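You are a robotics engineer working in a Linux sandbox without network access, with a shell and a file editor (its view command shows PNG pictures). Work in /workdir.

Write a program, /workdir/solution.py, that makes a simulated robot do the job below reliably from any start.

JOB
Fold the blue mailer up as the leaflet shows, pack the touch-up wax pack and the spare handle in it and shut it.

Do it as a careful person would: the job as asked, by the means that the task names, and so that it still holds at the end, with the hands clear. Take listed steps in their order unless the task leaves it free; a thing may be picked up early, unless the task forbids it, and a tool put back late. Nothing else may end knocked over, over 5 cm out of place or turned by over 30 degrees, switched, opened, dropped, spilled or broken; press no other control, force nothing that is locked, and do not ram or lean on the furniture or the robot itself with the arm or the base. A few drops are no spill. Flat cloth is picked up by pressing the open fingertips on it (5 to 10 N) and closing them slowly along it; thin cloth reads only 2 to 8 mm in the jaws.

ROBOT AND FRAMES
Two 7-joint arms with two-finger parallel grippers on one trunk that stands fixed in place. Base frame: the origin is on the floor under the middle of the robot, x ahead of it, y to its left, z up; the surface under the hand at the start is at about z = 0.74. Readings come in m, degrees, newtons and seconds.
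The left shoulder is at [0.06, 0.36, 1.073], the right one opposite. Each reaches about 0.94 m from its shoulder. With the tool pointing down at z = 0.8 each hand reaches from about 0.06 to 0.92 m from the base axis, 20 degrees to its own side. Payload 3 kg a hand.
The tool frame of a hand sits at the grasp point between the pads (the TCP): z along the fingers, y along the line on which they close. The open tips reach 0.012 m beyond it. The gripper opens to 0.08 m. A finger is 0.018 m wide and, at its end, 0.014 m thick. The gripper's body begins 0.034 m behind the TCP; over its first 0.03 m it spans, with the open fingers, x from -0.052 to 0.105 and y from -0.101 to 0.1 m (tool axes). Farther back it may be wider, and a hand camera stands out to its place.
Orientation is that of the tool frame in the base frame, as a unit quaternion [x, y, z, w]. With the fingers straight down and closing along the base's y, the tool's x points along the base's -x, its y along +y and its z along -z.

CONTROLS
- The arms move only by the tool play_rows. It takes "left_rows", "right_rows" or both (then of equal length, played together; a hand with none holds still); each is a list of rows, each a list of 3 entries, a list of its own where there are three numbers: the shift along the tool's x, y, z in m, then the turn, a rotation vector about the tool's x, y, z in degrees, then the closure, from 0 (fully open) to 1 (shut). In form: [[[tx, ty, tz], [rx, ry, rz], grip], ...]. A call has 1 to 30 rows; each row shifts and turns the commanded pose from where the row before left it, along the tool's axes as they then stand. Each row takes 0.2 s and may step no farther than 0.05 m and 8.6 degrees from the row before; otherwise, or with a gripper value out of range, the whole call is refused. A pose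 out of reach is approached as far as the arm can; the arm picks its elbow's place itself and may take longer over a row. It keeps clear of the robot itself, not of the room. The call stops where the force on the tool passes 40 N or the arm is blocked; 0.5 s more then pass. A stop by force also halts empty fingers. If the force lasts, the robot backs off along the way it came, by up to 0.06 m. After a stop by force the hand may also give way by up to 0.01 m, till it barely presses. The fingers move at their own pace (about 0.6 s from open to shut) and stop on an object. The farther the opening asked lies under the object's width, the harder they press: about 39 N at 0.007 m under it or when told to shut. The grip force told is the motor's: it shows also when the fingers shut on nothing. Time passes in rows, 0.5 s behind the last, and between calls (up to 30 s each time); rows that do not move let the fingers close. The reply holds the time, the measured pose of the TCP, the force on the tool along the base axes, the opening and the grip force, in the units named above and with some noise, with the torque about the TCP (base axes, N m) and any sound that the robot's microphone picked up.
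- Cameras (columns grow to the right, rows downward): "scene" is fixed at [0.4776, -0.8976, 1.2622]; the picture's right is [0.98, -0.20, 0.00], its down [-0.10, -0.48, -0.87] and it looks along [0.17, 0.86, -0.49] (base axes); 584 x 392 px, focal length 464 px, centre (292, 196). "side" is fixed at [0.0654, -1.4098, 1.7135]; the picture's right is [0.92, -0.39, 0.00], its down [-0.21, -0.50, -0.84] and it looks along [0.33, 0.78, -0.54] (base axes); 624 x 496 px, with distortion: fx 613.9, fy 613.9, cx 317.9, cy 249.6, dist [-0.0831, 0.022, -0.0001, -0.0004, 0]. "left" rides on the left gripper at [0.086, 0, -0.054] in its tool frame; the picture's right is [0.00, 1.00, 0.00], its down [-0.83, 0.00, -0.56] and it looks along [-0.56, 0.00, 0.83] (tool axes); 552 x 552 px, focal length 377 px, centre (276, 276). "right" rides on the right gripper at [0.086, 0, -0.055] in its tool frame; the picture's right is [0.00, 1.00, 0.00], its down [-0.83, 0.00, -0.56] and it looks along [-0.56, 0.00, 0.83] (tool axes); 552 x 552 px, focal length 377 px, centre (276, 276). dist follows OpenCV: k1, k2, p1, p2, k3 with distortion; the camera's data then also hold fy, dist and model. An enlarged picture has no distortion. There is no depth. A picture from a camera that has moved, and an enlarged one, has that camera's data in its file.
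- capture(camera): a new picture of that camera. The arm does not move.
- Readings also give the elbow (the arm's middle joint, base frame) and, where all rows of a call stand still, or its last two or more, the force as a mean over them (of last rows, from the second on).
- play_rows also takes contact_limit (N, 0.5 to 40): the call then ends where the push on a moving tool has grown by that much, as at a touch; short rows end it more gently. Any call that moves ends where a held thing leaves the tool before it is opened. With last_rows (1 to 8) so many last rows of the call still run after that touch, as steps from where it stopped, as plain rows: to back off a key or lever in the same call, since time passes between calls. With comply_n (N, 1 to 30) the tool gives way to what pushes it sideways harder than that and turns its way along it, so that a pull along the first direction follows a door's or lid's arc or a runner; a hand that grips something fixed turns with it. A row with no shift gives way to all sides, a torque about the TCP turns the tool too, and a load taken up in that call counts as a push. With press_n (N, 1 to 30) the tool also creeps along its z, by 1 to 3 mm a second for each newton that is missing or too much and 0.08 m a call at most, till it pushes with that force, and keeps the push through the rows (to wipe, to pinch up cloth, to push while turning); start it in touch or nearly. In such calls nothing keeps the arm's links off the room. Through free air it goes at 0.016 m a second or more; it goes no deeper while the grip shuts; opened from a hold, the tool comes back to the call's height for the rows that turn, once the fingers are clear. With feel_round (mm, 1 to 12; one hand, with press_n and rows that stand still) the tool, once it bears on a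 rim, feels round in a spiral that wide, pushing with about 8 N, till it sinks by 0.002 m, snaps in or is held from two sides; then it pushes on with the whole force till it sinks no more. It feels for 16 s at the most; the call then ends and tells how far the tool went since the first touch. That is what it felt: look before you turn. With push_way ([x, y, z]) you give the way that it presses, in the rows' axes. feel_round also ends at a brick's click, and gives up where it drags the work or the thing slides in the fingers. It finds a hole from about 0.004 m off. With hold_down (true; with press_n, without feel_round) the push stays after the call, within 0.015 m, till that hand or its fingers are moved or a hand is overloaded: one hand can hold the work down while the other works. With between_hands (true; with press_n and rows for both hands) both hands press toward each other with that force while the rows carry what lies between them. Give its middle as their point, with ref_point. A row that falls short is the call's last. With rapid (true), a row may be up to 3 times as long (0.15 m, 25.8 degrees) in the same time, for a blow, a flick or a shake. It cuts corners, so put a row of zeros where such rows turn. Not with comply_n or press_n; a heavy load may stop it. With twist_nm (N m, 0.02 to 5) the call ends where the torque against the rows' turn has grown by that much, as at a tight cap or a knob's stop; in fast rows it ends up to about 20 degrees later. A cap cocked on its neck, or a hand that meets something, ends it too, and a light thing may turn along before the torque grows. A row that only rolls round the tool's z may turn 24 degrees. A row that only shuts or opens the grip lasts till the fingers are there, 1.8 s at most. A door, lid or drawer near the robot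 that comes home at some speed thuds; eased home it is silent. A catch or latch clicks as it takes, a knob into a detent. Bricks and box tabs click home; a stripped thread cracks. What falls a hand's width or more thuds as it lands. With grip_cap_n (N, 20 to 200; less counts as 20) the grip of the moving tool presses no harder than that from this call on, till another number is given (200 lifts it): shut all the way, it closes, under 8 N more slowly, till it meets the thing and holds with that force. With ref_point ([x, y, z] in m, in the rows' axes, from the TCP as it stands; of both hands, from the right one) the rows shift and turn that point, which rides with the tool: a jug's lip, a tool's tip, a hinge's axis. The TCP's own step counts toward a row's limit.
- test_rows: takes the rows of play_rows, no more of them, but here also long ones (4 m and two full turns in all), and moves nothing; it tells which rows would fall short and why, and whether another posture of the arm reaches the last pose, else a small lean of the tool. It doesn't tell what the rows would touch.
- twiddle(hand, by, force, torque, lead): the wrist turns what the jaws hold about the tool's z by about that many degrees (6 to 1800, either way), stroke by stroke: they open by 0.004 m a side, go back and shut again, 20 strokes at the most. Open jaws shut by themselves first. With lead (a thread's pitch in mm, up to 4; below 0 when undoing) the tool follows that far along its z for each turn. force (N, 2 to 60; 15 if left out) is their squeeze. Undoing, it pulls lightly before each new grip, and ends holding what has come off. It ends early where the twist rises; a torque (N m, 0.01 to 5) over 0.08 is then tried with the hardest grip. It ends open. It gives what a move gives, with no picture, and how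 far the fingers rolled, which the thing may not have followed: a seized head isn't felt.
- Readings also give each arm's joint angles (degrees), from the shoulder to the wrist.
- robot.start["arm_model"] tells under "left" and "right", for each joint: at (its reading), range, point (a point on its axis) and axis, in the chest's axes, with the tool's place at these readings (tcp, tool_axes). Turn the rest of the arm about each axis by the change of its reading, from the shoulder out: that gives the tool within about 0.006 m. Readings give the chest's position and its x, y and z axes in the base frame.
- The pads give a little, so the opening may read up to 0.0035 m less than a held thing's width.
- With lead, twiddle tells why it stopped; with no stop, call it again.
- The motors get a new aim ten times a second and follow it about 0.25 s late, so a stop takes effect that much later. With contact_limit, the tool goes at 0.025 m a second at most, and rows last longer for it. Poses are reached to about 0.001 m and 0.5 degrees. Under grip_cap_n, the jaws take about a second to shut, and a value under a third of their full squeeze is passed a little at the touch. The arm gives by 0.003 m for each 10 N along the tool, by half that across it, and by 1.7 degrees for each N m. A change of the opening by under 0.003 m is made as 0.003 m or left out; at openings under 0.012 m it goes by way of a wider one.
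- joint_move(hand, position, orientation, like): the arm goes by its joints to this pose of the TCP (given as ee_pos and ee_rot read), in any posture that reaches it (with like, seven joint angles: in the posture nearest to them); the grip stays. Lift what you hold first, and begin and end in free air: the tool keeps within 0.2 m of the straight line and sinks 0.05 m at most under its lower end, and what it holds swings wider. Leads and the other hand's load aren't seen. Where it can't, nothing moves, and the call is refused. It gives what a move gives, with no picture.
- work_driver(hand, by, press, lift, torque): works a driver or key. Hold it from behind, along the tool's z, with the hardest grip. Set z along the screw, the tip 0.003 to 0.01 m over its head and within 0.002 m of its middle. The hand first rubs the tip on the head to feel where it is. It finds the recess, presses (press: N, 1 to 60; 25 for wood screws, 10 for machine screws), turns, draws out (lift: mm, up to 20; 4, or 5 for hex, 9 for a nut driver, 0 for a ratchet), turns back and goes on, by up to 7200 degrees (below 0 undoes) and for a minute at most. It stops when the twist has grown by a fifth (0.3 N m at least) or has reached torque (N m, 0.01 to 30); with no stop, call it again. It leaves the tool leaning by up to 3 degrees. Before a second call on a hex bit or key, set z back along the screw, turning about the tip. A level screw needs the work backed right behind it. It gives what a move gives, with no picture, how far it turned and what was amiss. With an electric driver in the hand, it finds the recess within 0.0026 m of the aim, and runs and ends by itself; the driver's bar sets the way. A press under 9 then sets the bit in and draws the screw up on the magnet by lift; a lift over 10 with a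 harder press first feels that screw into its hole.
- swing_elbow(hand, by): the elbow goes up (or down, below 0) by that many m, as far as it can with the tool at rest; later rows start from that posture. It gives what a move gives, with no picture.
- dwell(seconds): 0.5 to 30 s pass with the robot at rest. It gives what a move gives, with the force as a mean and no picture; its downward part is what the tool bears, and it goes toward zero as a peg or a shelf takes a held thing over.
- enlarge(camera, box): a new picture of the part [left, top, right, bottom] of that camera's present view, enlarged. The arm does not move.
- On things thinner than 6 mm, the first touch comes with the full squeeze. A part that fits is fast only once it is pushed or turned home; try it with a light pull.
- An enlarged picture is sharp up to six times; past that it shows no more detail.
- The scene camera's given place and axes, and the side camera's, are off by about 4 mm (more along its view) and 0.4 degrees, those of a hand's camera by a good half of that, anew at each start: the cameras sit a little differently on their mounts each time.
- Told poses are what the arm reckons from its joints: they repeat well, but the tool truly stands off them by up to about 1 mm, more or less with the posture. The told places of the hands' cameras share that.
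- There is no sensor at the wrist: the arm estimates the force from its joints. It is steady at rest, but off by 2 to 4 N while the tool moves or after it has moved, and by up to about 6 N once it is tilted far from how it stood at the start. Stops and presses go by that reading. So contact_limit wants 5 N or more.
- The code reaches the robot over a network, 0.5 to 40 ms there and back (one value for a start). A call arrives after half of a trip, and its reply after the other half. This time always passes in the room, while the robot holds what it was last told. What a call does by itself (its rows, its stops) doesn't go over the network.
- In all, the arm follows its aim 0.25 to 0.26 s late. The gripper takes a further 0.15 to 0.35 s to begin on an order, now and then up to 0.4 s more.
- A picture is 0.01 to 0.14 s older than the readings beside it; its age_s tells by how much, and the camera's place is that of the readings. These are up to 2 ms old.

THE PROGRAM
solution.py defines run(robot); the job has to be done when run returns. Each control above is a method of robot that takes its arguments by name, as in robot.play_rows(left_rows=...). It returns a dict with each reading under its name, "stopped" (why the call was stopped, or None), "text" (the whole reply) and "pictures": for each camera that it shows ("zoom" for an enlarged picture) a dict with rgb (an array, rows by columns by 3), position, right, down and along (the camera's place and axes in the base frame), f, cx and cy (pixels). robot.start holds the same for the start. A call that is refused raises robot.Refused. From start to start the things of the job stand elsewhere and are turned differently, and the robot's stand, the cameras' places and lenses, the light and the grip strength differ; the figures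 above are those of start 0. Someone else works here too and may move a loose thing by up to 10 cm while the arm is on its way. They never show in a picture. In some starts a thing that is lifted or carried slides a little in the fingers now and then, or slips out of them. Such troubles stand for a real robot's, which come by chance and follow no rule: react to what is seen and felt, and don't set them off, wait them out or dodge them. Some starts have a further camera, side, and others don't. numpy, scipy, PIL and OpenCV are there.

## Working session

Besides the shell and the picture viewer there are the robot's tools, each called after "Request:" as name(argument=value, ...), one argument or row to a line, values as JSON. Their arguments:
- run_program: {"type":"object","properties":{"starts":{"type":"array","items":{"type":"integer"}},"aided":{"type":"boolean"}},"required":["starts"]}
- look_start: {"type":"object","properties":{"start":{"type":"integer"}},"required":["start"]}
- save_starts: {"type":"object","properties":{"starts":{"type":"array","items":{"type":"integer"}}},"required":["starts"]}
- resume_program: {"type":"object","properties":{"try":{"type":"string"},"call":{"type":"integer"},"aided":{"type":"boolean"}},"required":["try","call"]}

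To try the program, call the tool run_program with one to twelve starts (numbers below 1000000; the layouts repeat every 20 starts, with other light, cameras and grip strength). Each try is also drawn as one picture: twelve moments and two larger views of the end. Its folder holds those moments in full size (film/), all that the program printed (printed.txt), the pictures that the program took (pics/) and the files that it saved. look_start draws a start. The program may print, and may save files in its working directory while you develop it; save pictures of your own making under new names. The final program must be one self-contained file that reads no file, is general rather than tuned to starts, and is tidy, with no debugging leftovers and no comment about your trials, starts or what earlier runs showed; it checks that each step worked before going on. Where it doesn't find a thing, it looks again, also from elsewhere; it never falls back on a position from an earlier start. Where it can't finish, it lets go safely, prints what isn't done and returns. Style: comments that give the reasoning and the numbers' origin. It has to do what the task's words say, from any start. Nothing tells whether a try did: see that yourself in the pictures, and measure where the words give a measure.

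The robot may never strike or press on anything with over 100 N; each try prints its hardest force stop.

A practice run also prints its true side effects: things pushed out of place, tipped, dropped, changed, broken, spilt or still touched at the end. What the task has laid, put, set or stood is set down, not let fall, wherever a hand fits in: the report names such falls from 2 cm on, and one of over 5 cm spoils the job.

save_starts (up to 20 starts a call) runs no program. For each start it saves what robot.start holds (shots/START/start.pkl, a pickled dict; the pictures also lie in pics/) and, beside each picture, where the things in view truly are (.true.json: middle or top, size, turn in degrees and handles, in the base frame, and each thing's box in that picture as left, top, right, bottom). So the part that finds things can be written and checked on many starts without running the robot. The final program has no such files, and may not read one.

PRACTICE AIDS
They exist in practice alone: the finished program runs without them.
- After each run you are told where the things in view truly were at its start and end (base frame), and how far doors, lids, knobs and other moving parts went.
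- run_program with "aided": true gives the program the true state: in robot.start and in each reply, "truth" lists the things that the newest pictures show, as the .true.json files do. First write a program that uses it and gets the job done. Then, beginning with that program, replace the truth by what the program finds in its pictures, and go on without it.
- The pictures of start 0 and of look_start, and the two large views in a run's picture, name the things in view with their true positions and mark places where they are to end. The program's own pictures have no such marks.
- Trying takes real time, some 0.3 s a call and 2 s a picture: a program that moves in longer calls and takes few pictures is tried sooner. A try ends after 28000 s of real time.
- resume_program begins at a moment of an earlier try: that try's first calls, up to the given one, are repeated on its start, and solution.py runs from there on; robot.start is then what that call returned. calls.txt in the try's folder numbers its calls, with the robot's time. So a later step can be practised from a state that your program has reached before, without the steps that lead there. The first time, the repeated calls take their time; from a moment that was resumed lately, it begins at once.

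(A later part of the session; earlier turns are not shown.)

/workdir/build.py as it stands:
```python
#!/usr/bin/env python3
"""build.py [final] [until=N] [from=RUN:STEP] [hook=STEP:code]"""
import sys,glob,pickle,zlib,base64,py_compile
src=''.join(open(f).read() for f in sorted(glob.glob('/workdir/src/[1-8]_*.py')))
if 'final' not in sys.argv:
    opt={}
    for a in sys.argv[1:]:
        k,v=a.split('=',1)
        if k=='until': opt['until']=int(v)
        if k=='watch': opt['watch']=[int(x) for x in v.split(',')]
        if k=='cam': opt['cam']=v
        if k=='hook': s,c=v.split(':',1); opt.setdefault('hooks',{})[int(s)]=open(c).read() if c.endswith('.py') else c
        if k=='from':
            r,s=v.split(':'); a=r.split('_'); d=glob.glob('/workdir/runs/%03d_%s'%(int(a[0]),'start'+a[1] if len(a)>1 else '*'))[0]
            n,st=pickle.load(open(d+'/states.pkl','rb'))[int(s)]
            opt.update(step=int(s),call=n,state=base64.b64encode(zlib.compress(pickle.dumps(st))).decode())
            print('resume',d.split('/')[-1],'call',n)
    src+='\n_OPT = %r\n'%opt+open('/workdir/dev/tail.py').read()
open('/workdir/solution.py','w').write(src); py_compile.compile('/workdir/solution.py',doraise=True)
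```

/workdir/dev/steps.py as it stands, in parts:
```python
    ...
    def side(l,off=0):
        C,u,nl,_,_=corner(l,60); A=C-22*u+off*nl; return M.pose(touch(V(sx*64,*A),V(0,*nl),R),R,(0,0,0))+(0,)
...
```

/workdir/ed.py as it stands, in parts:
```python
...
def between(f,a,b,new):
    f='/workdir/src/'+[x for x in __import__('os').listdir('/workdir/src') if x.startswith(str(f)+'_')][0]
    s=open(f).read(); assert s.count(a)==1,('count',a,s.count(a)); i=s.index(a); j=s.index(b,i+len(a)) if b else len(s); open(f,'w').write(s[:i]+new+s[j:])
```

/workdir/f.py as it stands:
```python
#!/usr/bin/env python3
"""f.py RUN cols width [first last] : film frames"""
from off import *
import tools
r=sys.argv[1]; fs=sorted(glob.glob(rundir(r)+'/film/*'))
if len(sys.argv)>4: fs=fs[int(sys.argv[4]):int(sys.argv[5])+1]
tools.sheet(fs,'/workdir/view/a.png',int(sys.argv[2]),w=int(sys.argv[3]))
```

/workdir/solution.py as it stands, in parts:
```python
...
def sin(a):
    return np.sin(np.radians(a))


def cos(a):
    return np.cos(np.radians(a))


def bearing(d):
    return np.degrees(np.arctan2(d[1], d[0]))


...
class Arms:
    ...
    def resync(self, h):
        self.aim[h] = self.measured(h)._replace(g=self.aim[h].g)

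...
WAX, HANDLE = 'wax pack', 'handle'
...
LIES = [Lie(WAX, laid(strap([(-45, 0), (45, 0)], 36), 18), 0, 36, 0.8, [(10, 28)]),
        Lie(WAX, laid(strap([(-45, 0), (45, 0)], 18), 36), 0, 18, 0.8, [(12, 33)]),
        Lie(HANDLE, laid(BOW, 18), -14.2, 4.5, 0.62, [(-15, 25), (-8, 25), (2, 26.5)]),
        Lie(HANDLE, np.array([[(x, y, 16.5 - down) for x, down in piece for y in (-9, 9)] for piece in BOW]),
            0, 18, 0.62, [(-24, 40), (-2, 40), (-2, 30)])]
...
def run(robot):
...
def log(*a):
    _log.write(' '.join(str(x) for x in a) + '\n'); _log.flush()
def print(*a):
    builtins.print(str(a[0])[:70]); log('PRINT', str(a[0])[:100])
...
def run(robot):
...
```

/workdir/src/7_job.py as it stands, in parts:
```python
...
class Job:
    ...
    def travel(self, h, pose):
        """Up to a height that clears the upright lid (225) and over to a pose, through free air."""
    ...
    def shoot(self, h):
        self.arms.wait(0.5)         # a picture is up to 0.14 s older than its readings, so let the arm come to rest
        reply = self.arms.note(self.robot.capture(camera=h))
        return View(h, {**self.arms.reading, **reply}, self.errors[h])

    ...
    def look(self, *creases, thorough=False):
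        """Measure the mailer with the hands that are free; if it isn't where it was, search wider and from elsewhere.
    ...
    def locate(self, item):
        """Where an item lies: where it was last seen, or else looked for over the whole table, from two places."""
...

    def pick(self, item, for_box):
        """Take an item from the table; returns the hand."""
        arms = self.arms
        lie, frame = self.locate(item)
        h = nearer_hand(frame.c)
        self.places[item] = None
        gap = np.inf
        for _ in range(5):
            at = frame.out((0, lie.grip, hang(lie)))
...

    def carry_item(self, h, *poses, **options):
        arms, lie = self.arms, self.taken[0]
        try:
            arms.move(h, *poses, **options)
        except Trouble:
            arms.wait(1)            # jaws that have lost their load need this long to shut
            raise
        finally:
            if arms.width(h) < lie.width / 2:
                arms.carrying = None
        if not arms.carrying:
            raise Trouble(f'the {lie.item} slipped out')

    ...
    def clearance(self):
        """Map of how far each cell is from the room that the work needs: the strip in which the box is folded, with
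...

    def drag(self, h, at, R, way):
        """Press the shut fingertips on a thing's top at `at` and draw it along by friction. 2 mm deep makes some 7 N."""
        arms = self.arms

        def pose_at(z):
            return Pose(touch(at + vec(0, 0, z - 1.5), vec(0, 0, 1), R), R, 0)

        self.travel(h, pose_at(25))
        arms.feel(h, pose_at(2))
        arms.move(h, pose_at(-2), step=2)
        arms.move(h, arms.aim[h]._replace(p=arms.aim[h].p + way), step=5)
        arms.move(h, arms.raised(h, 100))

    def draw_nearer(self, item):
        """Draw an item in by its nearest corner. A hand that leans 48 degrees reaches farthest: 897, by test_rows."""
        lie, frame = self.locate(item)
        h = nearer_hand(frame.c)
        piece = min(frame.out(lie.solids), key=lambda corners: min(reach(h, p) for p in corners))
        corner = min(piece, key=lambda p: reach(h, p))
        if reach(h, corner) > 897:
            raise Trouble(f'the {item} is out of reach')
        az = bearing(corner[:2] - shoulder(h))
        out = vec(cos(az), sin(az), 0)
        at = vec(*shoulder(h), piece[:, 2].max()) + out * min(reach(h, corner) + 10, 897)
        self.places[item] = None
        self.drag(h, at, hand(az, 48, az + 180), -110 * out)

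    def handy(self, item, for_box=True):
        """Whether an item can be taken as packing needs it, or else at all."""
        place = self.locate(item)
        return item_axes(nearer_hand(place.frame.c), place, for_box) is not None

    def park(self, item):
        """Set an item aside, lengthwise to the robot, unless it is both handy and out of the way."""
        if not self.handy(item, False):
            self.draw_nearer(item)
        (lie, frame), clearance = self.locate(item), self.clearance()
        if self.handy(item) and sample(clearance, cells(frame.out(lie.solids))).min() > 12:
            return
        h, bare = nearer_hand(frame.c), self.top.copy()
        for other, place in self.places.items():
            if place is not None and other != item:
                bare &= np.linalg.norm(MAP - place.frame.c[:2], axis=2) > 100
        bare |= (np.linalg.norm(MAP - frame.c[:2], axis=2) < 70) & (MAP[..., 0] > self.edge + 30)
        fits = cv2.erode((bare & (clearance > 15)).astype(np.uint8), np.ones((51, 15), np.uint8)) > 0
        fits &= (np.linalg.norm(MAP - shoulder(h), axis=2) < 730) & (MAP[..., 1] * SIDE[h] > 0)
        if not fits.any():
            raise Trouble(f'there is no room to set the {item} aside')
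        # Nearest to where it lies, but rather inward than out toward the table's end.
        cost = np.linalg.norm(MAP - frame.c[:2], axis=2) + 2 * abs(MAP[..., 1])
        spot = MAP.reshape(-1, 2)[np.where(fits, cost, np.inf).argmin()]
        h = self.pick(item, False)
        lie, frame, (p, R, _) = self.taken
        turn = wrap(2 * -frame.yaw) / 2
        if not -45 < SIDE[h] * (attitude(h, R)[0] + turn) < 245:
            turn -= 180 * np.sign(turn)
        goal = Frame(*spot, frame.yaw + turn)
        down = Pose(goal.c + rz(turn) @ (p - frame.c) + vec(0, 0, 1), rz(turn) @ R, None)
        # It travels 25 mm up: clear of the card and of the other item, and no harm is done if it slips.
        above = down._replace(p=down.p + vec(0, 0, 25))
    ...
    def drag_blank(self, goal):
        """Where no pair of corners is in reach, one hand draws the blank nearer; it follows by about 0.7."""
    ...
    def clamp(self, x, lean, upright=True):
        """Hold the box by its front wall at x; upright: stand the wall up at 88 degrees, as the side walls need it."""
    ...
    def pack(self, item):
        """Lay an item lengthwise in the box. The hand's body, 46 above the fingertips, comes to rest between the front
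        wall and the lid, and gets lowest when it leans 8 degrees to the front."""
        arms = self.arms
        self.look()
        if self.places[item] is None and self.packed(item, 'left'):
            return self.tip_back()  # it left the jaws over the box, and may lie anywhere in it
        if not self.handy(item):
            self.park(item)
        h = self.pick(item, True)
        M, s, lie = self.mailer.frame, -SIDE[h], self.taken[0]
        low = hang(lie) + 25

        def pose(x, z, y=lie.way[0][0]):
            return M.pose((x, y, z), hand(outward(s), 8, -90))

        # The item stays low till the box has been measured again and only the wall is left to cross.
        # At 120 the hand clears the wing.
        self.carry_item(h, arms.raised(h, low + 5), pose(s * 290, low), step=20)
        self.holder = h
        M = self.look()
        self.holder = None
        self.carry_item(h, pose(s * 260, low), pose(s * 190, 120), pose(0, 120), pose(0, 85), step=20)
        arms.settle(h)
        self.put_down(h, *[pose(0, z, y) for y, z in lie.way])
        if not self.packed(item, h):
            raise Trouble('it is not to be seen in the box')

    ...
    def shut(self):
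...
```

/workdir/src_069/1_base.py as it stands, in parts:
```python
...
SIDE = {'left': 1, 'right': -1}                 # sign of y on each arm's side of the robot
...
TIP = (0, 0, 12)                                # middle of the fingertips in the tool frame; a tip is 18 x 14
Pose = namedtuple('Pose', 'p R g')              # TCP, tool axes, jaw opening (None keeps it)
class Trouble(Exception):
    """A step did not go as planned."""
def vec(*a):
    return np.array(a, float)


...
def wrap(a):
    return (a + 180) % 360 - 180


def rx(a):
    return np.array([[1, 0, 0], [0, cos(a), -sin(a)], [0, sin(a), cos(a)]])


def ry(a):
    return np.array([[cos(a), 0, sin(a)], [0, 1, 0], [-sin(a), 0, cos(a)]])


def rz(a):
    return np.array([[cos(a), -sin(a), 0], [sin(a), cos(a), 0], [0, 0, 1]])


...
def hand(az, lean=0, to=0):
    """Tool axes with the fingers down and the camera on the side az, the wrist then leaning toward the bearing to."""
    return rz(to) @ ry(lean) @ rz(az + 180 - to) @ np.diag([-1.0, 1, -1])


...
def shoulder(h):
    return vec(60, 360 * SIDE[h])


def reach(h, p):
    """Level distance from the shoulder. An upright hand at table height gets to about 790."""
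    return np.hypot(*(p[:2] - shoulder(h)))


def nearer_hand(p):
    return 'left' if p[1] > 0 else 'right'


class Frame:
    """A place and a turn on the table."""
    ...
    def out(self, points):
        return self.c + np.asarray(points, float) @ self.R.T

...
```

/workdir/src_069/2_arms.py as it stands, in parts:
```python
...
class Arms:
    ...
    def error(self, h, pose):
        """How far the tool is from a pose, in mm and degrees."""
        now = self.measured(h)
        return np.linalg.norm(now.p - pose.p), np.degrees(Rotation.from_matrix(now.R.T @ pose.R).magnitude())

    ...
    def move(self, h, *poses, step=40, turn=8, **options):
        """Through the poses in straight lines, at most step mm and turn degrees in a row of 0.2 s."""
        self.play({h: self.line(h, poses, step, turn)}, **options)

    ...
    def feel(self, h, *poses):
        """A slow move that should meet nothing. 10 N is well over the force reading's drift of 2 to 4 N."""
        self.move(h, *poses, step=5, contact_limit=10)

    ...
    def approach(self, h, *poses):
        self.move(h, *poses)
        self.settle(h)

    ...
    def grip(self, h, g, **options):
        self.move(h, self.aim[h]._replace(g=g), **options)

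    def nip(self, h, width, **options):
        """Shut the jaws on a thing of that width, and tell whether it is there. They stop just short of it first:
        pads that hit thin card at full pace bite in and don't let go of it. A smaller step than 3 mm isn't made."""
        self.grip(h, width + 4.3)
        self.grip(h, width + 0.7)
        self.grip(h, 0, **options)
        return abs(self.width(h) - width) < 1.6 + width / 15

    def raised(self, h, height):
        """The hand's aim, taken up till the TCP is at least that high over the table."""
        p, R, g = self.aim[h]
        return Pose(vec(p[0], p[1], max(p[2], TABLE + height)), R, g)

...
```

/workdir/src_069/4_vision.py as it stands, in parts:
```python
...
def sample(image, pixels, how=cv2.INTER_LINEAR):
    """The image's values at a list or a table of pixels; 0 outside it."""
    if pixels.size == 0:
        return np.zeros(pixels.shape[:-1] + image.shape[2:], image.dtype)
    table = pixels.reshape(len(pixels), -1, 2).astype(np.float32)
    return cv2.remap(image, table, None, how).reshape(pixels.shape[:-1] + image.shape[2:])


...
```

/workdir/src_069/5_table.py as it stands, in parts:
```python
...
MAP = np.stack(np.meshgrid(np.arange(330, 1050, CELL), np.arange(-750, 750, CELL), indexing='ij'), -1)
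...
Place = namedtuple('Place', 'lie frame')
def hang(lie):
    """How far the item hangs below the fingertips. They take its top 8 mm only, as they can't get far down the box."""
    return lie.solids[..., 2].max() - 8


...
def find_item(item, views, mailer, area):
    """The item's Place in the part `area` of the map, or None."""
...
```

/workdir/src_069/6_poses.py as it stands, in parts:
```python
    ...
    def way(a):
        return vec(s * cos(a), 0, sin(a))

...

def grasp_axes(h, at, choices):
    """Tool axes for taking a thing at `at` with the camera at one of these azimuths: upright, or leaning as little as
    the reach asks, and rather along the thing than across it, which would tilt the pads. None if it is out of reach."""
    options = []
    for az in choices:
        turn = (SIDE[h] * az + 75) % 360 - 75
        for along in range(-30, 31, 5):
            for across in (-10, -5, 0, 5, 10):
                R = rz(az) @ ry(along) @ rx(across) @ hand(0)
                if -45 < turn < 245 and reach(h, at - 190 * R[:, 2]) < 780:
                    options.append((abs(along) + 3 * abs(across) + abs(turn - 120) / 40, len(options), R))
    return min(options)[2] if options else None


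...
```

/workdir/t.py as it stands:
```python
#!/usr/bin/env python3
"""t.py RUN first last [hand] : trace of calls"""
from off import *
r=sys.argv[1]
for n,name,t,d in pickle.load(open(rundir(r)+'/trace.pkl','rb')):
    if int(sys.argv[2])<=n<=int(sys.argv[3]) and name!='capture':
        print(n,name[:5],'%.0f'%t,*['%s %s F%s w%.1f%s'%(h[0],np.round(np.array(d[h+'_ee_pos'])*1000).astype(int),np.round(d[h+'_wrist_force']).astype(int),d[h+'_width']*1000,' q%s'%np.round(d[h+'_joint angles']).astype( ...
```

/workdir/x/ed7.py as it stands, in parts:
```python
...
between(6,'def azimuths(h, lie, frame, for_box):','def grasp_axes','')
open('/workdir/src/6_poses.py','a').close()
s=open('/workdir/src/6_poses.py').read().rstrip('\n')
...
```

Request:
run_program(
  starts=[34,35,27],
  aided=true,
)

```text
start 34: the program ran to its end; ended at 90 s after 53 calls; force stops 0; side effects: none; picture: runs/072_start34/film.png
truly, at the start (base frame, m): blue mailer middle [0.644, -0.04, 0.741], turned -142.0 degrees; touch-up wax pack middle [0.649, -0.34, 0.749], turned 10.0 degrees; blue mailer inside top [0.647, -0.043, 0.743], turned -142.0 degrees; spare handle middle [0.91, 0.211, 0.749], turned 156.0 degrees; blue mailer right inner wall middle [0.493, -0.157, 0.741], turned to 0.0 degrees (shut 90.0, open 0.0); blue mailer right wall top middle [0.519, -0.136, 0.741], turned to 0.0 degrees (shut 90.0, open 0.0); blue mailer right back ear middle [0.605, -0.175, 0.741], turned to 0.0 degrees (shut 90.0, open 0.0); blue mailer right outer wall middle [0.546, -0.116, 0.741], turned to -0.0 degrees (shut 90.0, open 0.0); blue mailer right lid wing middle [0.664, -0.236, 0.741], turned to 0.0 degrees (shut 90.0, open 0.0); blue mailer right front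 ear middle [0.503, -0.043, 0.741], turned to -0.0 degrees (shut 90.0, open 0.0); blue mailer back wall middle [0.696, -0.107, 0.741], turned to -0.0 degrees (shut 90.0, open 0.0); blue mailer lid middle [0.746, -0.172, 0.741], turned to -0.0 degrees (shut 90.0, open 0.0); blue mailer left front ear middle [0.683, 0.096, 0.741], turned to -0.0 degrees (shut 90.0, open 0.0); blue mailer front wall middle [0.593, 0.027, 0.741], turned to 0.0 degrees (shut 90.0, open 0.0); blue mailer tuck flap middle [0.795, -0.235, 0.741], turned to -0.0 degrees (shut 90.0, open 0.0); blue mailer left inner wall middle [0.795, 0.077, 0.741], turned to 0.0 degrees (shut 90.0, open 0.0)
truly, at the end (base frame, m): blue mailer middle [0.644, -0.04, 0.741], turned -142.0 degrees; touch-up wax pack middle [0.649, -0.34, 0.749], turned 10.0 degrees; blue mailer inside top [0.647, -0.043, 0.743], turned -142.0 degrees; spare handle middle [0.91, 0.211, 0.749], turned 156.0 degrees; blue mailer right lid wing middle [0.664, -0.236, 0.741], turned to 0.0 degrees (shut 90.0, open 0.0); blue mailer right inner wall middle [0.493, -0.157, 0.741], turned to 0.0 degrees (shut 90.0, open 0.0); blue mailer right back ear middle [0.605, -0.175, 0.741], turned to 0.0 degrees (shut 90.0, open 0.0); blue mailer right wall top middle [0.519, -0.136, 0.741], turned to 0.0 degrees (shut 90.0, open 0.0); blue mailer right outer wall middle [0.546, -0.116, 0.741], turned to -0.0 degrees (shut 90.0, open 0.0); blue mailer lid middle [0.746, -0.172, 0.741], turned to -0.0 degrees (shut 90.0, open 0.0); blue mailer back wall middle [0.696, -0.107, 0.741], turned to -0.0 degrees (shut 90.0, open 0.0); blue mailer right front ear middle [0.503, -0.043, 0.741], turned to -0.0 degrees (shut 90.0, open 0.0); blue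 mailer tuck flap middle [0.795, -0.235, 0.741], turned to -0.0 degrees (shut 90.0, open 0.0); blue mailer left front ear middle [0.683, 0.096, 0.741], turned to -0.0 degrees (shut 90.0, open 0.0); blue mailer front wall middle [0.593, 0.027, 0.741], turned to 0.0 degrees (shut 90.0, open 0.0); blue mailer left outer wall middle [0.742, 0.036, 0.741], turned to -0.0 degrees (shut 90.0, open 0.0)
truly, parts that move: blue mailer right inner wall turns from 90 (shut) to 0 (open) degrees: 0 at the start, 0 to 0 on the way, 0 at the end; blue mailer right wall top turns from 90 (shut) to 0 (open) degrees: 0 at the start, 0 to 0 on the way, 0 at the end; blue mailer right back ear turns from 90 (shut) to 0 (open) degrees: 0 at the start, 0 to 0 on the way, 0 at the end; blue mailer right outer wall turns from 90 (shut) to 0 (open) degrees: -0 at the start, -0 to -0 on the way, -0 at the end; blue mailer right lid wing turns from 90 (shut) to 0 (open) degrees: 0 at the start, 0 to 0 on the way, 0 at the end; blue mailer right front ear turns from 90 (shut) to 0 (open) degrees: -0 at the start, -0 to -0 on the way, -0 at the end; blue mailer back wall turns from 90 (shut) to 0 (open) degrees: -0 at the start, -0 to -0 on the way, -0 at the end; blue mailer lid turns from 90 (shut) to 0 (open) degrees: -0 at the start, -0 to -0 on the way, -0 at the end
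Not done: setting the wax pack aside, setting the handle aside, foldin

start 35: the program ran to its end; ended at 94 s after 53 calls; force stops 0; side effects: none; picture: runs/072_start35/film.png
truly, at the start (base frame, m): blue mailer middle [0.694, -0.038, 0.741], turned 135.0 degrees; touch-up wax pack middle [0.878, -0.341, 0.749], turned 117.0 degrees; blue mailer inside top [0.691, -0.04, 0.743], turned 135.0 degrees; spare handle middle [0.771, 0.381, 0.749], turned 7.0 degrees; blue mailer left lid wing middle [0.65, -0.23, 0.741], turned to 0.0 degrees (shut 90.0, open 0.0); blue mailer left back ear middle [0.716, -0.177, 0.741], turned to 0.0 degrees (shut 90.0, open 0.0); blue mailer lid middle [0.576, -0.157, 0.741], turned to -0.0 degrees (shut 90.0, open 0.0); blue mailer tuck flap middle [0.52, -0.213, 0.741], turned to -0.0 degrees (shut 90.0, open 0.0); blue mailer back wall middle [0.634, -0.098, 0.741], turned to -0.0 degrees (shut 90.0, open 0.0); blue mailer left outer wall middle [0.782, -0.125, 0.741], turned to -0.0 degrees (shut 90.0, open 0.0); blue mailer left wall top middle [0.806, -0.149, 0.741], turned to 0.0 degrees (shut 90.0, open 0.0); blue mailer left inner wall middle [0.83, -0.172, 0.741], turned to 0.0 degrees (shut 90.0, open 0.0); blue mailer right front ear middle [0.672, 0.102, 0.741], turned to -0.0 degrees (shut 90.0, open 0.0); blue mailer right lid wing middle [0.502, -0.083, 0.741], turned to 0.0 degrees (shut 90.0, open 0.0); blue mailer right inner wall middle [0.558, 0.097, 0.741], turned to 0.0 degrees (shut 90.0, open 0.0); blue mailer right wall top middle [0.582, 0.074, 0.741], turned to 0.0 degrees (shut 90.0, open 0.0)
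truly, at the end (base frame, m): blue mailer middle [0.694, -0.038, 0.741], turned 135.0 degrees; touch-up wax pack middle [0.878, -0.341, 0.749], turned 117.0 degrees; blue mailer inside top [0.691, -0.04, 0.743], turned 135.0 degrees; spare handle middle [0.771, 0.381, 0.749], turned 7.0 degrees; blue mailer left lid wing middle [0.65, -0.23, 0.741], turned to 0.0 degrees (shut 90.0, open 0.0); blue mailer left back ear middle [0.716, -0.177, 0.741], turned to 0.0 degrees (shut 90.0, open 0.0); blue mailer left inner wall middle [0.83, -0.172, 0.741], turned to 0.0 degrees (shut 90.0, open 0.0); blue mailer left wall top middle [0.806, -0.149, 0.741], turned to 0.0 degrees (shut 90.0, open 0.0); blue mailer left outer wall middle [0.782, -0.125, 0.741], turned to -0.0 degrees (shut 90.0, open 0.0); blue mailer lid middle [0.576, -0.157, 0.741], turned to -0.0 degrees (shut 90.0, open 0.0); blue mailer back wall middle [0.634, -0.098, 0.741], turned to -0.0 degrees (shut 90.0, open 0.0); blue mailer tuck flap middle [0.52, -0.213, 0.741], turned to -0.0 degrees (shut 90.0, open 0.0); blue mailer left front ear middle [0.833, -0.059, 0.741], turned to -0.0 degrees (shut 90.0, open 0.0); blue mailer right inner wall middle [0.558, 0.097, 0.741], turned to 0.0 degrees (shut 90.0, open 0.0); blue mailer right wall top middle [0.582, 0.074, 0.741], turned to 0.0 degrees (shut 90.0, open 0.0); blue mailer front wall middle [0.753, 0.022, 0.741], turned to 0.0 degrees (shut 90.0, open 0.0)
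truly, parts that move: blue mailer left lid wing turns from 90 (shut) to 0 (open) degrees: 0 at the start, 0 to 0 on the way, 0 at the end; blue mailer left back ear turns from 90 (shut) to 0 (open) degrees: 0 at the start, 0 to 0 on the way, 0 at the end; blue mailer lid turns from 90 (shut) to 0 (open) degrees: -0 at the start, -0 to -0 on the way, -0 at the end; blue mailer tuck flap turns from 90 (shut) to 0 (open) degrees: -0 at the start, -0 to -0 on the way, -0 at the end; blue mailer back wall turns from 90 (shut) to 0 (open) degrees: -0 at the start, -0 to -0 on the way, -0 at the end; blue mailer left outer wall turns from 90 (shut) to 0 (open) degrees: -0 at the start, -0 to -0 on the way, -0 at the end; blue mailer left wall top turns from 90 (shut) to 0 (open) degrees: 0 at the start, 0 to 0 on the way, 0 at the end; blue mailer left inner wall turns from 90 (shut) to 0 (open) degrees: 0 at the start, 0 to 0 on the way, 0 at the end
Not done: setting the wax pack aside, setting the handle aside, foldin

start 27: the program ran to its end; ended at 38 s after 26 calls; force stops 0; side effects: none; picture: runs/072_start27/film.png
truly, at the start (base frame, m): blue mailer middle [0.685, 0.013, 0.741], turned 139.0 degrees; touch-up wax pack middle [0.832, -0.311, 0.749], turned 129.0 degrees; blue mailer inside top [0.682, 0.01, 0.743], turned 139.0 degrees; spare handle middle [0.539, 0.306, 0.749], turned 25.0 degrees; blue mailer left lid wing middle [0.653, -0.182, 0.741], turned to 0.0 degrees (shut 90.0, open 0.0); blue mailer right inner wall middle [0.541, 0.139, 0.741], turned to 0.0 degrees (shut 90.0, open 0.0); blue mailer left back ear middle [0.716, -0.125, 0.741], turned to 0.0 degrees (shut 90.0, open 0.0); blue mailer lid middle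 [0.574, -0.113, 0.741], turned to -0.0 degrees (shut 90.0, open 0.0); blue mailer tuck flap middle [0.522, -0.173, 0.741], turned to -0.0 degrees (shut 90.0, open 0.0); blue mailer right wall top middle [0.566, 0.117, 0.741], turned to 0.0 degrees (shut 90.0, open 0.0); blue mailer back wall middle [0.629, -0.051, 0.741], turned to -0.0 degrees (shut 90.0, open 0.0); blue mailer right outer wall middle [0.592, 0.095, 0.741], turned to -0.0 degrees (shut 90.0, open 0.0); blue mailer right front ear middle [0.654, 0.15, 0.741], turned to -0.0 degrees (shut 90.0, open 0.0); blue mailer left outer wall middle [0.778, -0.069, 0.741], turned to -0.0 degrees (shut 90.0, open 0.0); blue mailer right back ear middle [0.545, 0.025, 0.741], turned to 0.0 degrees (shut 90.0, open 0.0); blue mailer left wall top middle [0.804, -0.091, 0.741], turned to 0.0 degrees (shut 90.0, open 0.0)
truly, at the end (base frame, m): blue mailer middle [0.685, 0.013, 0.741], turned 139.0 degrees; touch-up wax pack middle [0.832, -0.311, 0.749], turned 129.0 degrees; blue mailer inside top [0.682, 0.01, 0.743], turned 139.0 degrees; spare handle middle [0.539, 0.306, 0.749], turned 25.0 degrees; blue mailer right inner wall middle [0.541, 0.139, 0.741], turned to 0.0 degrees (shut 90.0, open 0.0); blue mailer right wall top middle [0.566, 0.117, 0.741], turned to 0.0 degrees (shut 90.0, open 0.0); blue mailer right front ear middle [0.654, 0.15, 0.741], turned to -0.0 degrees (shut 90.0, open 0.0); blue mailer right outer wall middle [0.592, 0.095, 0.741], turned to -0.0 degrees (shut 90.0, open 0.0); blue mailer right back ear middle [0.545, 0.025, 0.741], turned to 0.0 degrees (shut 90.0, open 0.0); blue mailer left back ear middle [0.716, -0.125, 0.741], turned to 0.0 degrees (shut 90.0, open 0.0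); blue mailer left lid wing middle [0.653, -0.182, 0.741], turned to 0.0 degrees (shut 90.0, open 0.0); blue mailer left wall top middle [0.804, -0.091, 0.741], turned to 0.0 degrees (shut 90.0, open 0.0); blue mailer left outer wall middle [0.778, -0.069, 0.741], turned to -0.0 degrees (shut 90.0, open 0.0); blue mailer left inner wall middle [0.829, -0.113, 0.741], turned to 0.0 degrees (shut 90.0, open 0.0); blue mailer back wall middle [0.629, -0.051, 0.741], turned to -0.0 degrees (shut 90.0, open 0.0); blue mailer lid middle [0.574, -0.113, 0.741], turned to -0.0 degrees (shut 90.0, open 0.0)
truly, parts that move: blue mailer left lid wing turns from 90 (shut) to 0 (open) degrees: 0 at the start, 0 to 0 on the way, 0 at the end; blue mailer right inner wall turns from 90 (shut) to 0 (open) degrees: 0 at the start, 0 to 0 on the way, 0 at the end; blue mailer left back ear turns from 90 (shut) to 0 (open) degrees: 0 at the start, 0 to 0 on the way, 0 at the end; blue mailer lid turns from 90 (shut) to 0 (open) degrees: -0 at the start, -0 to -0 on the way, -0 at the end; blue mailer tuck flap turns from 90 (shut) to 0 (open) degrees: -0 at the start, -0 to -0 on the way, -0 at the end; blue mailer right wall top turns from 90 (shut) to 0 (open) degrees: 0 at the start, 0 to 0 on the way, 0 at the end; blue mailer back wall turns from 90 (shut) to 0 (open) degrees: -0 at the start, -0 to -0 on the way, -0 at the end; blue mailer right outer wall turns from 90 (shut) to 0 (open) degrees: -0 at the start, -0 to -0 on the way, -0 at the end
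Not done: setting the wax pack aside, setting the handle aside, foldin
```

```bash
cd /workdir; for s in 34 35 27; do echo "--- $s"; ./L 72_$s 30; done
```

```text
--- 34
/workdir/runs/072_start34
== 0 finding the blank  #0 t=0 peak=0
  v0,1,2,3,4,5 wax pack 0 (650.5 -340.0 9.5) 0.95 ([0.649, -0.34, 0.749], 10.0)
  v0,1,2,3,4,5 wax pack 1 (646.6 -337.2 22.7) 0.70 ([0.649, -0.34, 0.749], 10.0)
  v0,1,2,3,4,5 handle 2 (911.0 212.7 155.4) 0.87 ([0.91, 0.211, 0.749], 156.0)
  v0,1,2,3,4,5 handle 3 (913.6 208.4 147.8) 0.45 ([0.91, 0.211, 0.749], 156.0)
  edge 488.8624866765094 {'left': array([ 0.9, -1.5,  3.2,  7. , -2.3, -1.6]), 'right': array([ 1.3, -0.5, -4.8, -1.7,  4.2, -0.7])} (644.4 -39.2 -142.3) err[-0.6 -0.2 0.1]
== 1 setting the wax pack aside  #24 t=28 peak=2
before handle (911.0 212.7 155.4) 863.67147592625
  v6,7,8,9 handle 2 (911.0 213.0 155.8) 0.86 ([0.91, 0.211, 0.749], 156.0)
  v6,7,8,9 handle 3 (915.9 208.3 146.1) 0.42 ([0.91, 0.211, 0.749], 156.0)
after handle (911.0 213.0 155.8)
before wax pack (650.5 -340.0 9.5) 590.8325663239281
  #53 right hand out of reach, approached as far as the arm can: row 20 (row 20: joint 5 at its end (1 is at the shoulder); short by 0.006 m and 0.0 degrees) [0.614, 0.151, 1.082] [8.2, 3.1, 9.6, 115.6, 14.9, 54.2, -65.2] [0.52, -0.335, 0.775] [90.9, -75.3, -118.9, 148.2, -163.7, 47.7, -89.2]
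PRINT Not done: setting the wax pack aside, setting the handle aside, folding the front wall, starting the
END #53 t=90 peak=9 cpu=5
--- 35
/workdir/runs/072_start35
== 0 finding the blank  #0 t=0 peak=0
  v0,1,2,3,4,5 wax pack 0 (877.8 -340.5 118.2) 0.96 ([0.878, -0.341, 0.749], 117.0)
  v0,1,2,3,4,5 wax pack 1 (870.8 -336.9 116.8) 0.80 ([0.878, -0.341, 0.749], 117.0)
  v0,1,2,3,4,5 handle 2 (771.2 380.8 6.9) 0.89 ([0.771, 0.381, 0.749], 7.0)
  v0,1,2,3,4,5 handle 3 (793.4 387.1 30.7) 0.33 ([0.771, 0.381, 0.749], 7.0)
  edge 489.040731407919 {'left': array([ 1.7,  2.1,  3.6, -1.8, -0.6,  1.2]), 'right': array([ 0.3,  2.6, -3.1,  0.1,  1.3,  0.8])} (693.6 -37.2 135.1) err[0.5 0.0 -0.1]
== 1 setting the wax pack aside  #23 t=27 peak=3
before handle (771.2 380.8 6.9) 711.5213028561237
  v6,7,8,9 handle 2 (771.7 380.8 7.3) 0.88 ([0.771, 0.381, 0.749], 7.0)
  v6,7,8,9 handle 3 (784.0 382.3 26.8) 0.35 ([0.771, 0.381, 0.749], 7.0)
after handle (771.7 380.8 7.3)
before wax pack (877.8 -340.5 118.2) 818.042823565571
  #52 right hand out of reach, approached as far as the arm can: row 20 (row 20: joint 6 at its end (1 is at the shoulder); short by 0.004 m and 0.0 degrees) [0.597, 0.157, 1.082] [-7.8, 0.1, 25.4, 119.3, 15.6, 53.4, -66.0] [0.752, -0.316, 0.772] [4.3, 53.3, -0.9, 111.9, -0.6, -33.0, -179.2]
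PRINT Not done: setting the wax pack aside, setting the handle aside, folding the front wall, starting the
END #53 t=94 peak=6 cpu=5
--- 27
/workdir/runs/072_start27
== 0 finding the blank  #0 t=0 peak=0
  v0,1,2,3,4,5 wax pack 0 (833.4 -310.8 129.2) 0.98 ([0.832, -0.311, 0.749], 129.0)
  v0,1,2,3,4,5 wax pack 1 (826.5 -306.6 128.9) 0.78 ([0.832, -0.311, 0.749], 129.0)
  v0,1,2,3,4,5 handle 2 (539.3 305.4 24.6) 0.84 ([0.539, 0.306, 0.749], 25.0)
  v0,1,2,3,4,5 handle 3 (557.7 314.1 48.3) 0.28 ([0.539, 0.306, 0.749], 25.0)
  edge 439.61122499212837 {'left': array([-0.8,  2. , -0.1, -0.2,  1.7,  0.9]), 'right': array([-1.7,  0.5,  1.1, -1.7,  1.3, -3.5])} (684.9 12.5 138.9) err[-0.2 -0.0 0.2]
== 1 setting the wax pack aside  #23 t=28 peak=2
before handle (539.3 305.4 24.6) 482.3758844669122
  #26 left hand out of reach, approached as far as the arm can: row 1 (row 1: joint 5 at its end (1 is at the shoulder); short by 0.004 m and 0.0 degrees) [0.482, 0.292, 0.798] [-91.3, 75.6, 62.7, 155.3, -163.9, 48.6, -92.5] [0.718, -0.17, 1.023] [10.2, 29.3, 2.8, 84.3, 13.7, 71.4, -112.4]
PRINT Not done: setting the wax pack aside, setting the handle aside, folding the front wall, starting the
END #26 t=38 peak=3 cpu=4
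```

```bash
cd /workdir; ./t.py 72_34 24 36 left; ./t.py 72_35 23 36 left; ./f.py 72_34 4 400
```

```text
25 play_ 35 l [856 223 799] F[1 2 1] w0.0
26 play_ 36 l [854 223 797] F[1 3 0] w0.0
27 play_ 38 l [854 222 774] F[1 1 2] w0.0
28 play_ 38 l [854 222 773] F[0 2 6] w0.0
29 play_ 44 l [746 241 771] F[1 0 0] w0.0
30 play_ 44 l [745 241 840] F[ 2  2 -2] w0.0
31 play_ 51 l [ 610  317 1094] F[ 1  0 -2] w79.9
32 play_ 53 l [ 572  339 1120] F[1 1 0] w79.9
33 play_ 54 l [ 573  340 1119] F[0 1 0] w79.9
34 joint 55 l [ 573  340 1119] F[0 1 0] w79.9
35 play_ 59 l [ 572  340 1120] F[1 1 0] w79.9
36 dwell 60 l [ 572  340 1120] F[1 1 0] w79.9
24 play_ 36 l [715 390 798] F[0 1 0] w0.0
25 play_ 36 l [715 391 798] F[-1  1  0] w0.0
26 play_ 38 l [715 390 774] F[0 1 1] w0.0
27 play_ 39 l [715 390 772] F[0 1 6] w0.0
28 play_ 44 l [606 386 771] F[-1  1  0] w0.0
29 play_ 45 l [605 386 840] F[-1  2  0] w0.0
30 play_ 52 l [ 579  348 1101] F[ 0 -1  0] w79.9
31 play_ 54 l [ 573  340 1120] F[ 0 -1  0] w79.9
32 play_ 54 l [ 573  341 1119] F[ 0 -1  0] w79.9
33 joint 58 l [ 573  340 1120] F[ 0  0 -1] w79.9
34 play_ 63 l [ 573  340 1120] F[0 0 0] w79.9
35 play_ 63 l [ 573  340 1120] F[1 0 0] w79.9
36 joint 64 l [ 573  340 1120] F[1 0 0] w79.9
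```

View /workdir/view/a.png

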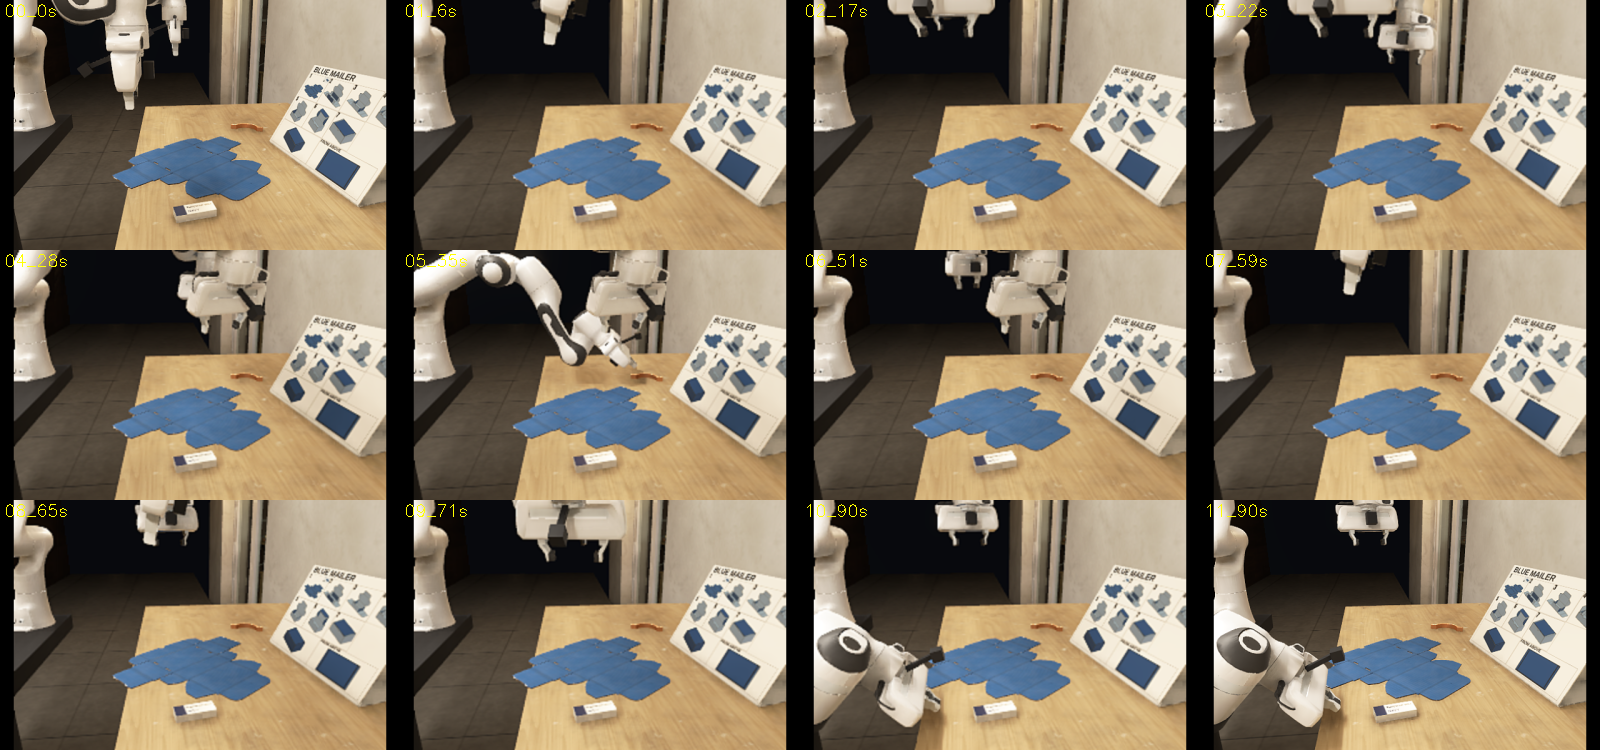

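```bash
cd /workdir; cat ed.py; cp -r src src_072; cat > x/e_draw.py <<'EOF'
import sys; sys.path.insert(0,'/workdir')
from ed import *
between(6, 'def grasp_axes(h, at, choices):', '\x00', '') if False else None
s=open('/workdir/src/6_poses.py').read()
i=s.index('def grasp_axes(h, at, choices):')
s=s[:i]+'''def grasp_axes(h, at, choices, most=30):
    """Tool axes for taking a thing at `at` with the camera at one of these azimuths: upright, or leaning as little as
    the reach asks, and rather along the thing than across it, which would tilt the pads. None if it is out of reach.
    The hand leans by `most` at the most, and by 30 toward its camera, which then comes down to 15 over the table."""
    options = []
    for az in choices:
        turn = (SIDE[h] * az + 75) % 360 - 75
        for along in range(-most, 31, 5):
            for across in (-10, -5, 0, 5, 10):
                R = rz(az) @ ry(along) @ rx(across) @ hand(0)
                if -45 < turn < 245 and reach(h, at - 190 * R[:, 2]) < 780:
                    options.append((abs(along) + 3 * abs(across) + abs(turn - 120) / 40, len(options), R))
    return min(options)[2] if options else None


def middle_grasp(h, place, choices=(0, 180)):
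    """The pose for lifting an item, or None. choices are the camera's azimuths in the item's frame."""
    lie, frame = place
    at = frame.out((0, lie.grip, hang(lie)))
    R = grasp_axes(h, at, np.add(choices, frame.yaw))
    return None if R is None else Pose(at - R @ vec(*TIP), R, lie.width + 20)


def box_grasp(h, place):
    """For the box the hand must be upright, so that the item hangs level, and the bow of a lying handle must point away
    from the robot once the camera is on the arm's side."""
    pose = middle_grasp(h, place, (90 - 90 * SIDE[h],) if place.lie.grip else (0, 180))
    return pose if pose and pose.R[2, 2] < -0.999 else None


def end_grasp(h, place):
    """The pose that reaches farthest, or None: a pinch of the item's near end, leaning by up to 45 degrees.
    If need be the hand stands askew by up to 30 degrees; the item then turns as the jaws shut."""
    lie, frame = place
    corners = lie.solids.reshape(-1, 3)
    x, y, _ = corners[corners[:, 0] > corners[:, 0].max() - 1].mean(0)
    at = min(frame.out([(s * (x - 7), y, hang(lie)) for s in (1, -1)]), key=lambda p: reach(h, p))
    for askew in (0, 15, 30):
        R = grasp_axes(h, at, [frame.yaw + a + s * askew for a in (0, 180) for s in (1, -1)], 45)
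        if R is not None:
            return Pose(at - R @ vec(*TIP), R, lie.width + 35)
    return None


'''
open('/workdir/src/6_poses.py','w').write(s)

s=open('/workdir/src/7_job.py').read()
def cut(s,a,b,new):
    i=s.index(a); j=s.index(b,i); return s[:i]+new+s[j:]
s=cut(s,'    def pick(self, item, for_box):','    def carry_item(','''    def straddle(self, item, grasp_of):
        """Bring the open jaws round an item, in the pose grasp_of(hand, place); returns the hand."""
        arms = self.arms
        lie, frame = self.locate(item)
        h = nearer_hand(frame.c)
        self.places[item] = None
        gap = np.inf
        for _ in range(5):
            grasp = grasp_of(h, Place(lie, frame))
            if grasp is None:
                raise Trouble(f'the {item} is out of reach')
            hover = grasp._replace(p=grasp.p - 70 * grasp.R[:, 2], g=80)
            self.travel(h, hover) if arms.error(h, hover)[0] > 60 else arms.approach(h, hover)
            if gap < 4:             # two looks in a row agree
                break
            seen = find_item(item, [self.shoot(h)], self.mailer, np.linalg.norm(MAP - frame.c[:2], axis=2) < 140)
            if seen is None:
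                raise Trouble(f'the {item} is not where it was')
            if not seen.lie.grip and abs(wrap(seen.frame.yaw - frame.yaw)) > 90:       # its two ends look alike
                seen = Place(seen.lie, Frame(*seen.frame.c[:2], seen.frame.yaw + 180))
            gap = seen.frame.gap(frame) if seen.lie is lie else np.inf
            lie, frame = seen
        else:
            raise Trouble(f'the {item} does not lie still')
        arms.move(h, grasp._replace(p=grasp.p - 25 * grasp.R[:, 2]), step=12)
        arms.feel(h, grasp)
        self.taken = lie, frame, grasp._replace(g=None)
        return h

    def pick(self, item, grasp_of):
        """Take an item from the table; returns the hand."""
        h = self.straddle(item, grasp_of)
        if not self.arms.nip(h, self.taken[0].width, grip_cap_n=25):       # the wax pack is a light carton
            raise Trouble(f'the jaws missed the {item}')
        self.arms.carrying = h
        return h

''')
s=cut(s,'    def drag(self, h, at, R, way):','        (lie, frame), clearance = self.locate(item), self.clearance()','''    def draw_nearer(self, item):
        """Slide an item that lies too far out to be lifted 80 nearer. Farther in, the lean would overstretch the wrist."""
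        arms = self.arms
        h = self.straddle(item, end_grasp)
        arms.grip(h, 0, grip_cap_n=25)
        p, R, _ = arms.aim[h]
        p = p + vec(*(shoulder(h) - p[:2]), 0) * 80 / reach(h, p)
        arms.move(h, Pose(p, R, None), step=8)
        arms.grip(h, self.taken[0].width + 35, grip_cap_n=200)
        arms.move(h, arms.raised(h, 100), step=20)

    def handy(self, item, grasp_of):
        """Whether an item can be taken in that way."""
        place = self.locate(item)
        return grasp_of(nearer_hand(place.frame.c), place) is not None

    def park(self, item):
        """Set an item aside, lengthwise to the robot, unless it is both handy for packing and out of the way."""
        for _ in range(2):
            if not self.handy(item, middle_grasp):
                self.draw_nearer(item)
''')
s=s.replace('if self.handy(item) and sample(','if self.handy(item, box_grasp) and sample(')
s=s.replace('h = self.pick(item, False)','h = self.pick(item, middle_grasp)')
s=s.replace('''        if not self.handy(item):
            self.park(item)
        h = self.pick(item, True)''','''        if not self.handy(item, box_grasp):
            self.park(item)
        h = self.pick(item, box_grasp)''')
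open('/workdir/src/7_job.py','w').write(s)
EOF
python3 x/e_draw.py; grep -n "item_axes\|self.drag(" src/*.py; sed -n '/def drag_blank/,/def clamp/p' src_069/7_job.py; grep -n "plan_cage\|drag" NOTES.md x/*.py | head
```

```text
def sub(f,a,b,n=1):
    f='/workdir/src/'+[x for x in __import__('os').listdir('/workdir/src') if x.startswith(str(f)+'_')][0] if isinstance(f,int) else f
    s=open(f).read(); assert s.count(a)>=1,('missing',f,a); assert n==0 or s.count(a)==n,('count',f,a,s.count(a)); open(f,'w').write(s.replace(a,b))
def between(f,a,b,new):
    f='/workdir/src/'+[x for x in __import__('os').listdir('/workdir/src') if x.startswith(str(f)+'_')][0]
    s=open(f).read(); assert s.count(a)==1,('count',a,s.count(a)); i=s.index(a); j=s.index(b,i+len(a)) if b else len(s); open(f,'w').write(s[:i]+new+s[j:])
src/7_job.py:360:        self.drag(h, at, R, way)
    def drag_blank(self, goal):
        """Where no pair of corners is in reach, fingertips pressed lightly on the blank draw it nearer by friction."""
        arms, M = self.arms, self.mailer.frame
        at = M.out((0, 45, 3))
        h = nearer_hand(at)
        R = grasp_axes(h, at, [180])
        if R is None:
            raise Trouble('the blank is out of reach')
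        way = (goal.c - M.c) * min(1, 90 / np.linalg.norm(goal.c - M.c))

        def pose_at(z):
            return Pose(touch(at + vec(0, 0, z - 1.5), vec(0, 0, 1), R), R, 0)

        self.travel(h, pose_at(25))
        arms.press(h, pose_at, 7)
        arms.move(h, arms.aim[h]._replace(p=arms.aim[h].p + way), step=5)
        self.mailer.frame = Frame(*(M.c + 0.7 * way)[:2], M.yaw)
        arms.move(h, arms.raised(h, 100))

    def clamp(self, x, lean, upright=True):
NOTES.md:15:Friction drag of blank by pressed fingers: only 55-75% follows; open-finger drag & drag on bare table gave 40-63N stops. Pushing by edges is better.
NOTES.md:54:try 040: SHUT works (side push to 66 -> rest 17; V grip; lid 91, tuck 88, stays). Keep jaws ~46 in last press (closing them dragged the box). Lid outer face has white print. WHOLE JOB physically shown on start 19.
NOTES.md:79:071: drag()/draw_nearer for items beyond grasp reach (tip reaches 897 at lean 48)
x/e_draw.py:94:s=cut(s,'    def drag(self, h, at, R, way):','        (lie, frame), clearance = self.locate(item), self.clearance()','''    def draw_nearer(self, item):
x/ed4.py:3:''','''    def drag(self, h, at, R, way):
x/ed4.py:28:        self.drag(h, at, hand(az, 48, az + 180), -110 * out)
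x/ed4.py:52:        self.drag(h, at, R, way)
```

```bash
cd /workdir; python3 - <<'EOF'
from ed import *
old=open('/workdir/src_069/7_job.py').read()
i=old.index('    def drag_blank('); j=old.index('    def clamp(self')
between(7,'    def drag_blank(','    def clamp(self',old[i:j])
EOF
cat > x/hk_far.py <<'EOF'
_a = job.arms
_item = max((WAX, HANDLE), key=lambda i: reach(nearer_hand(job.places[i].frame.c), job.places[i].frame.c))
log('push out', _item, job.places[_item].frame)
_h = job.straddle(_item, end_grasp)
_a.grip(_h, 0, grip_cap_n=25)
_p, _R, _ = _a.aim[_h]
_f = job.taken[1]
_d = vec(*(_p[:2] - shoulder(_h)), 0) / reach(_h, _p)
for _k in range(9):
    try: _a.move(_h, Pose(_a.aim[_h].p + 10 * _d, _R, None), step=10)
    except Trouble: break
    if _a.error(_h, _a.aim[_h])[0] > 3: break
_a.resync(_h)
_a.grip(_h, 70, grip_cap_n=200)
_a.move(_h, Pose(_a.aim[_h].p + vec(0, 0, 60) - 40 * _d, _R, None), step=15)
for _n in range(2):
    _pl = job.locate(_item); log('now', _pl.frame, reach(_h, _pl.frame.c), job.handy(_item, middle_grasp))
    if not job.handy(_item, middle_grasp): break
    _h = job.straddle(_item, lambda h, pl: globals().setdefault('_x', None) or (lambda at: (lambda R: Pose(at - R @ vec(*TIP), R, 70))(hand(bearing(at[:2] - shoulder(h)), 40, bearing(at[:2] - shoulder(h)) + 180)))(end_grasp(h, pl).p + end_grasp(h, pl).R @ vec(*TIP))) if 0 else _h
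    break
EOF
python3 - <<'EOF'
import sys; sys.path.insert(0,'/workdir')
import subprocess; subprocess.run(['/workdir/build.py','final'])
import solution as S, numpy as np
# offline: which far placements are graspable?
rng=np.random.default_rng(0)
L={14:(2,910,211,156),15:(0,878,-341,117),8:(2,838,312,-75),4:(2,811,152,-1),7:(0,832,-311,129),19:(2,811,333,105),17:(2,777,221,-84),18:(0,806,-450,116)}
for k,(li,x,y,yaw) in L.items():
    n=m=e=0
    for _ in range(60):
        a=rng.uniform(0,360); r=rng.uniform(60,100)
        pl=S.Place(S.LIES[li],S.Frame(x+r*S.cos(a),y+r*S.sin(a),yaw+rng.uniform(-20,20))); h=S.nearer_hand(pl.frame.c)
        n+=1; m+=S.middle_grasp(h,pl) is not None; e+=S.end_grasp(h,pl) is not None
    print(k,m/n,e/n)
EOF
```

```text
14 0.45 1.0
15 0.5666666666666667 0.9666666666666667
8 0.85 0.9666666666666667
4 1.0 1.0
7 0.9166666666666666 1.0
19 0.8 1.0
17 1.0 1.0
18 0.9833333333333333 1.0
```

```bash
cd /workdir; cat > x/hk_far.py <<'EOF'
_a = job.arms
_item = max((WAX, HANDLE), key=lambda i: reach(nearer_hand(job.places[i].frame.c), job.places[i].frame.c))
log('push out', _item, job.places[_item].frame)
def _g(h, pl):
    d = vec(*(pl.frame.c[:2] - shoulder(h)), 0) / reach(h, pl.frame.c)
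    g = end_grasp(h, Place(pl.lie, Frame(*(pl.frame.c + 75 * d)[:2], pl.frame.yaw)))
    return g._replace(p=g.p - 75 * d)
_h = job.straddle(_item, _g)
_a.grip(_h, 0, grip_cap_n=25)
_p, _R, _ = _a.aim[_h]
_d = vec(*(_p[:2] - shoulder(_h)), 0) / reach(_h, _p)
_a.move(_h, Pose(_p + 75 * _d, _R, None), step=8)
_a.grip(_h, 70, grip_cap_n=200)
_a.move(_h, Pose(_a.aim[_h].p + vec(0, 0, 60) - 40 * _d, _R, None), step=15)
_pl = job.locate(_item); log('now', _pl.frame, reach(_h, _pl.frame.c), job.handy(_item, middle_grasp))
EOF
cat > x/hk_dragblank.py <<'EOF'
M = job.look(); log('blank', M)
job.drag_blank(Frame(M.c[0] - 90, M.c[1], M.yaw)); log('expected', job.mailer.frame)
log('blank now', job.look())
EOF
./build.py until=4 hook=1:x/hk_far.py hook=3:x/hk_dragblank.py
```

```text
(no output)
```

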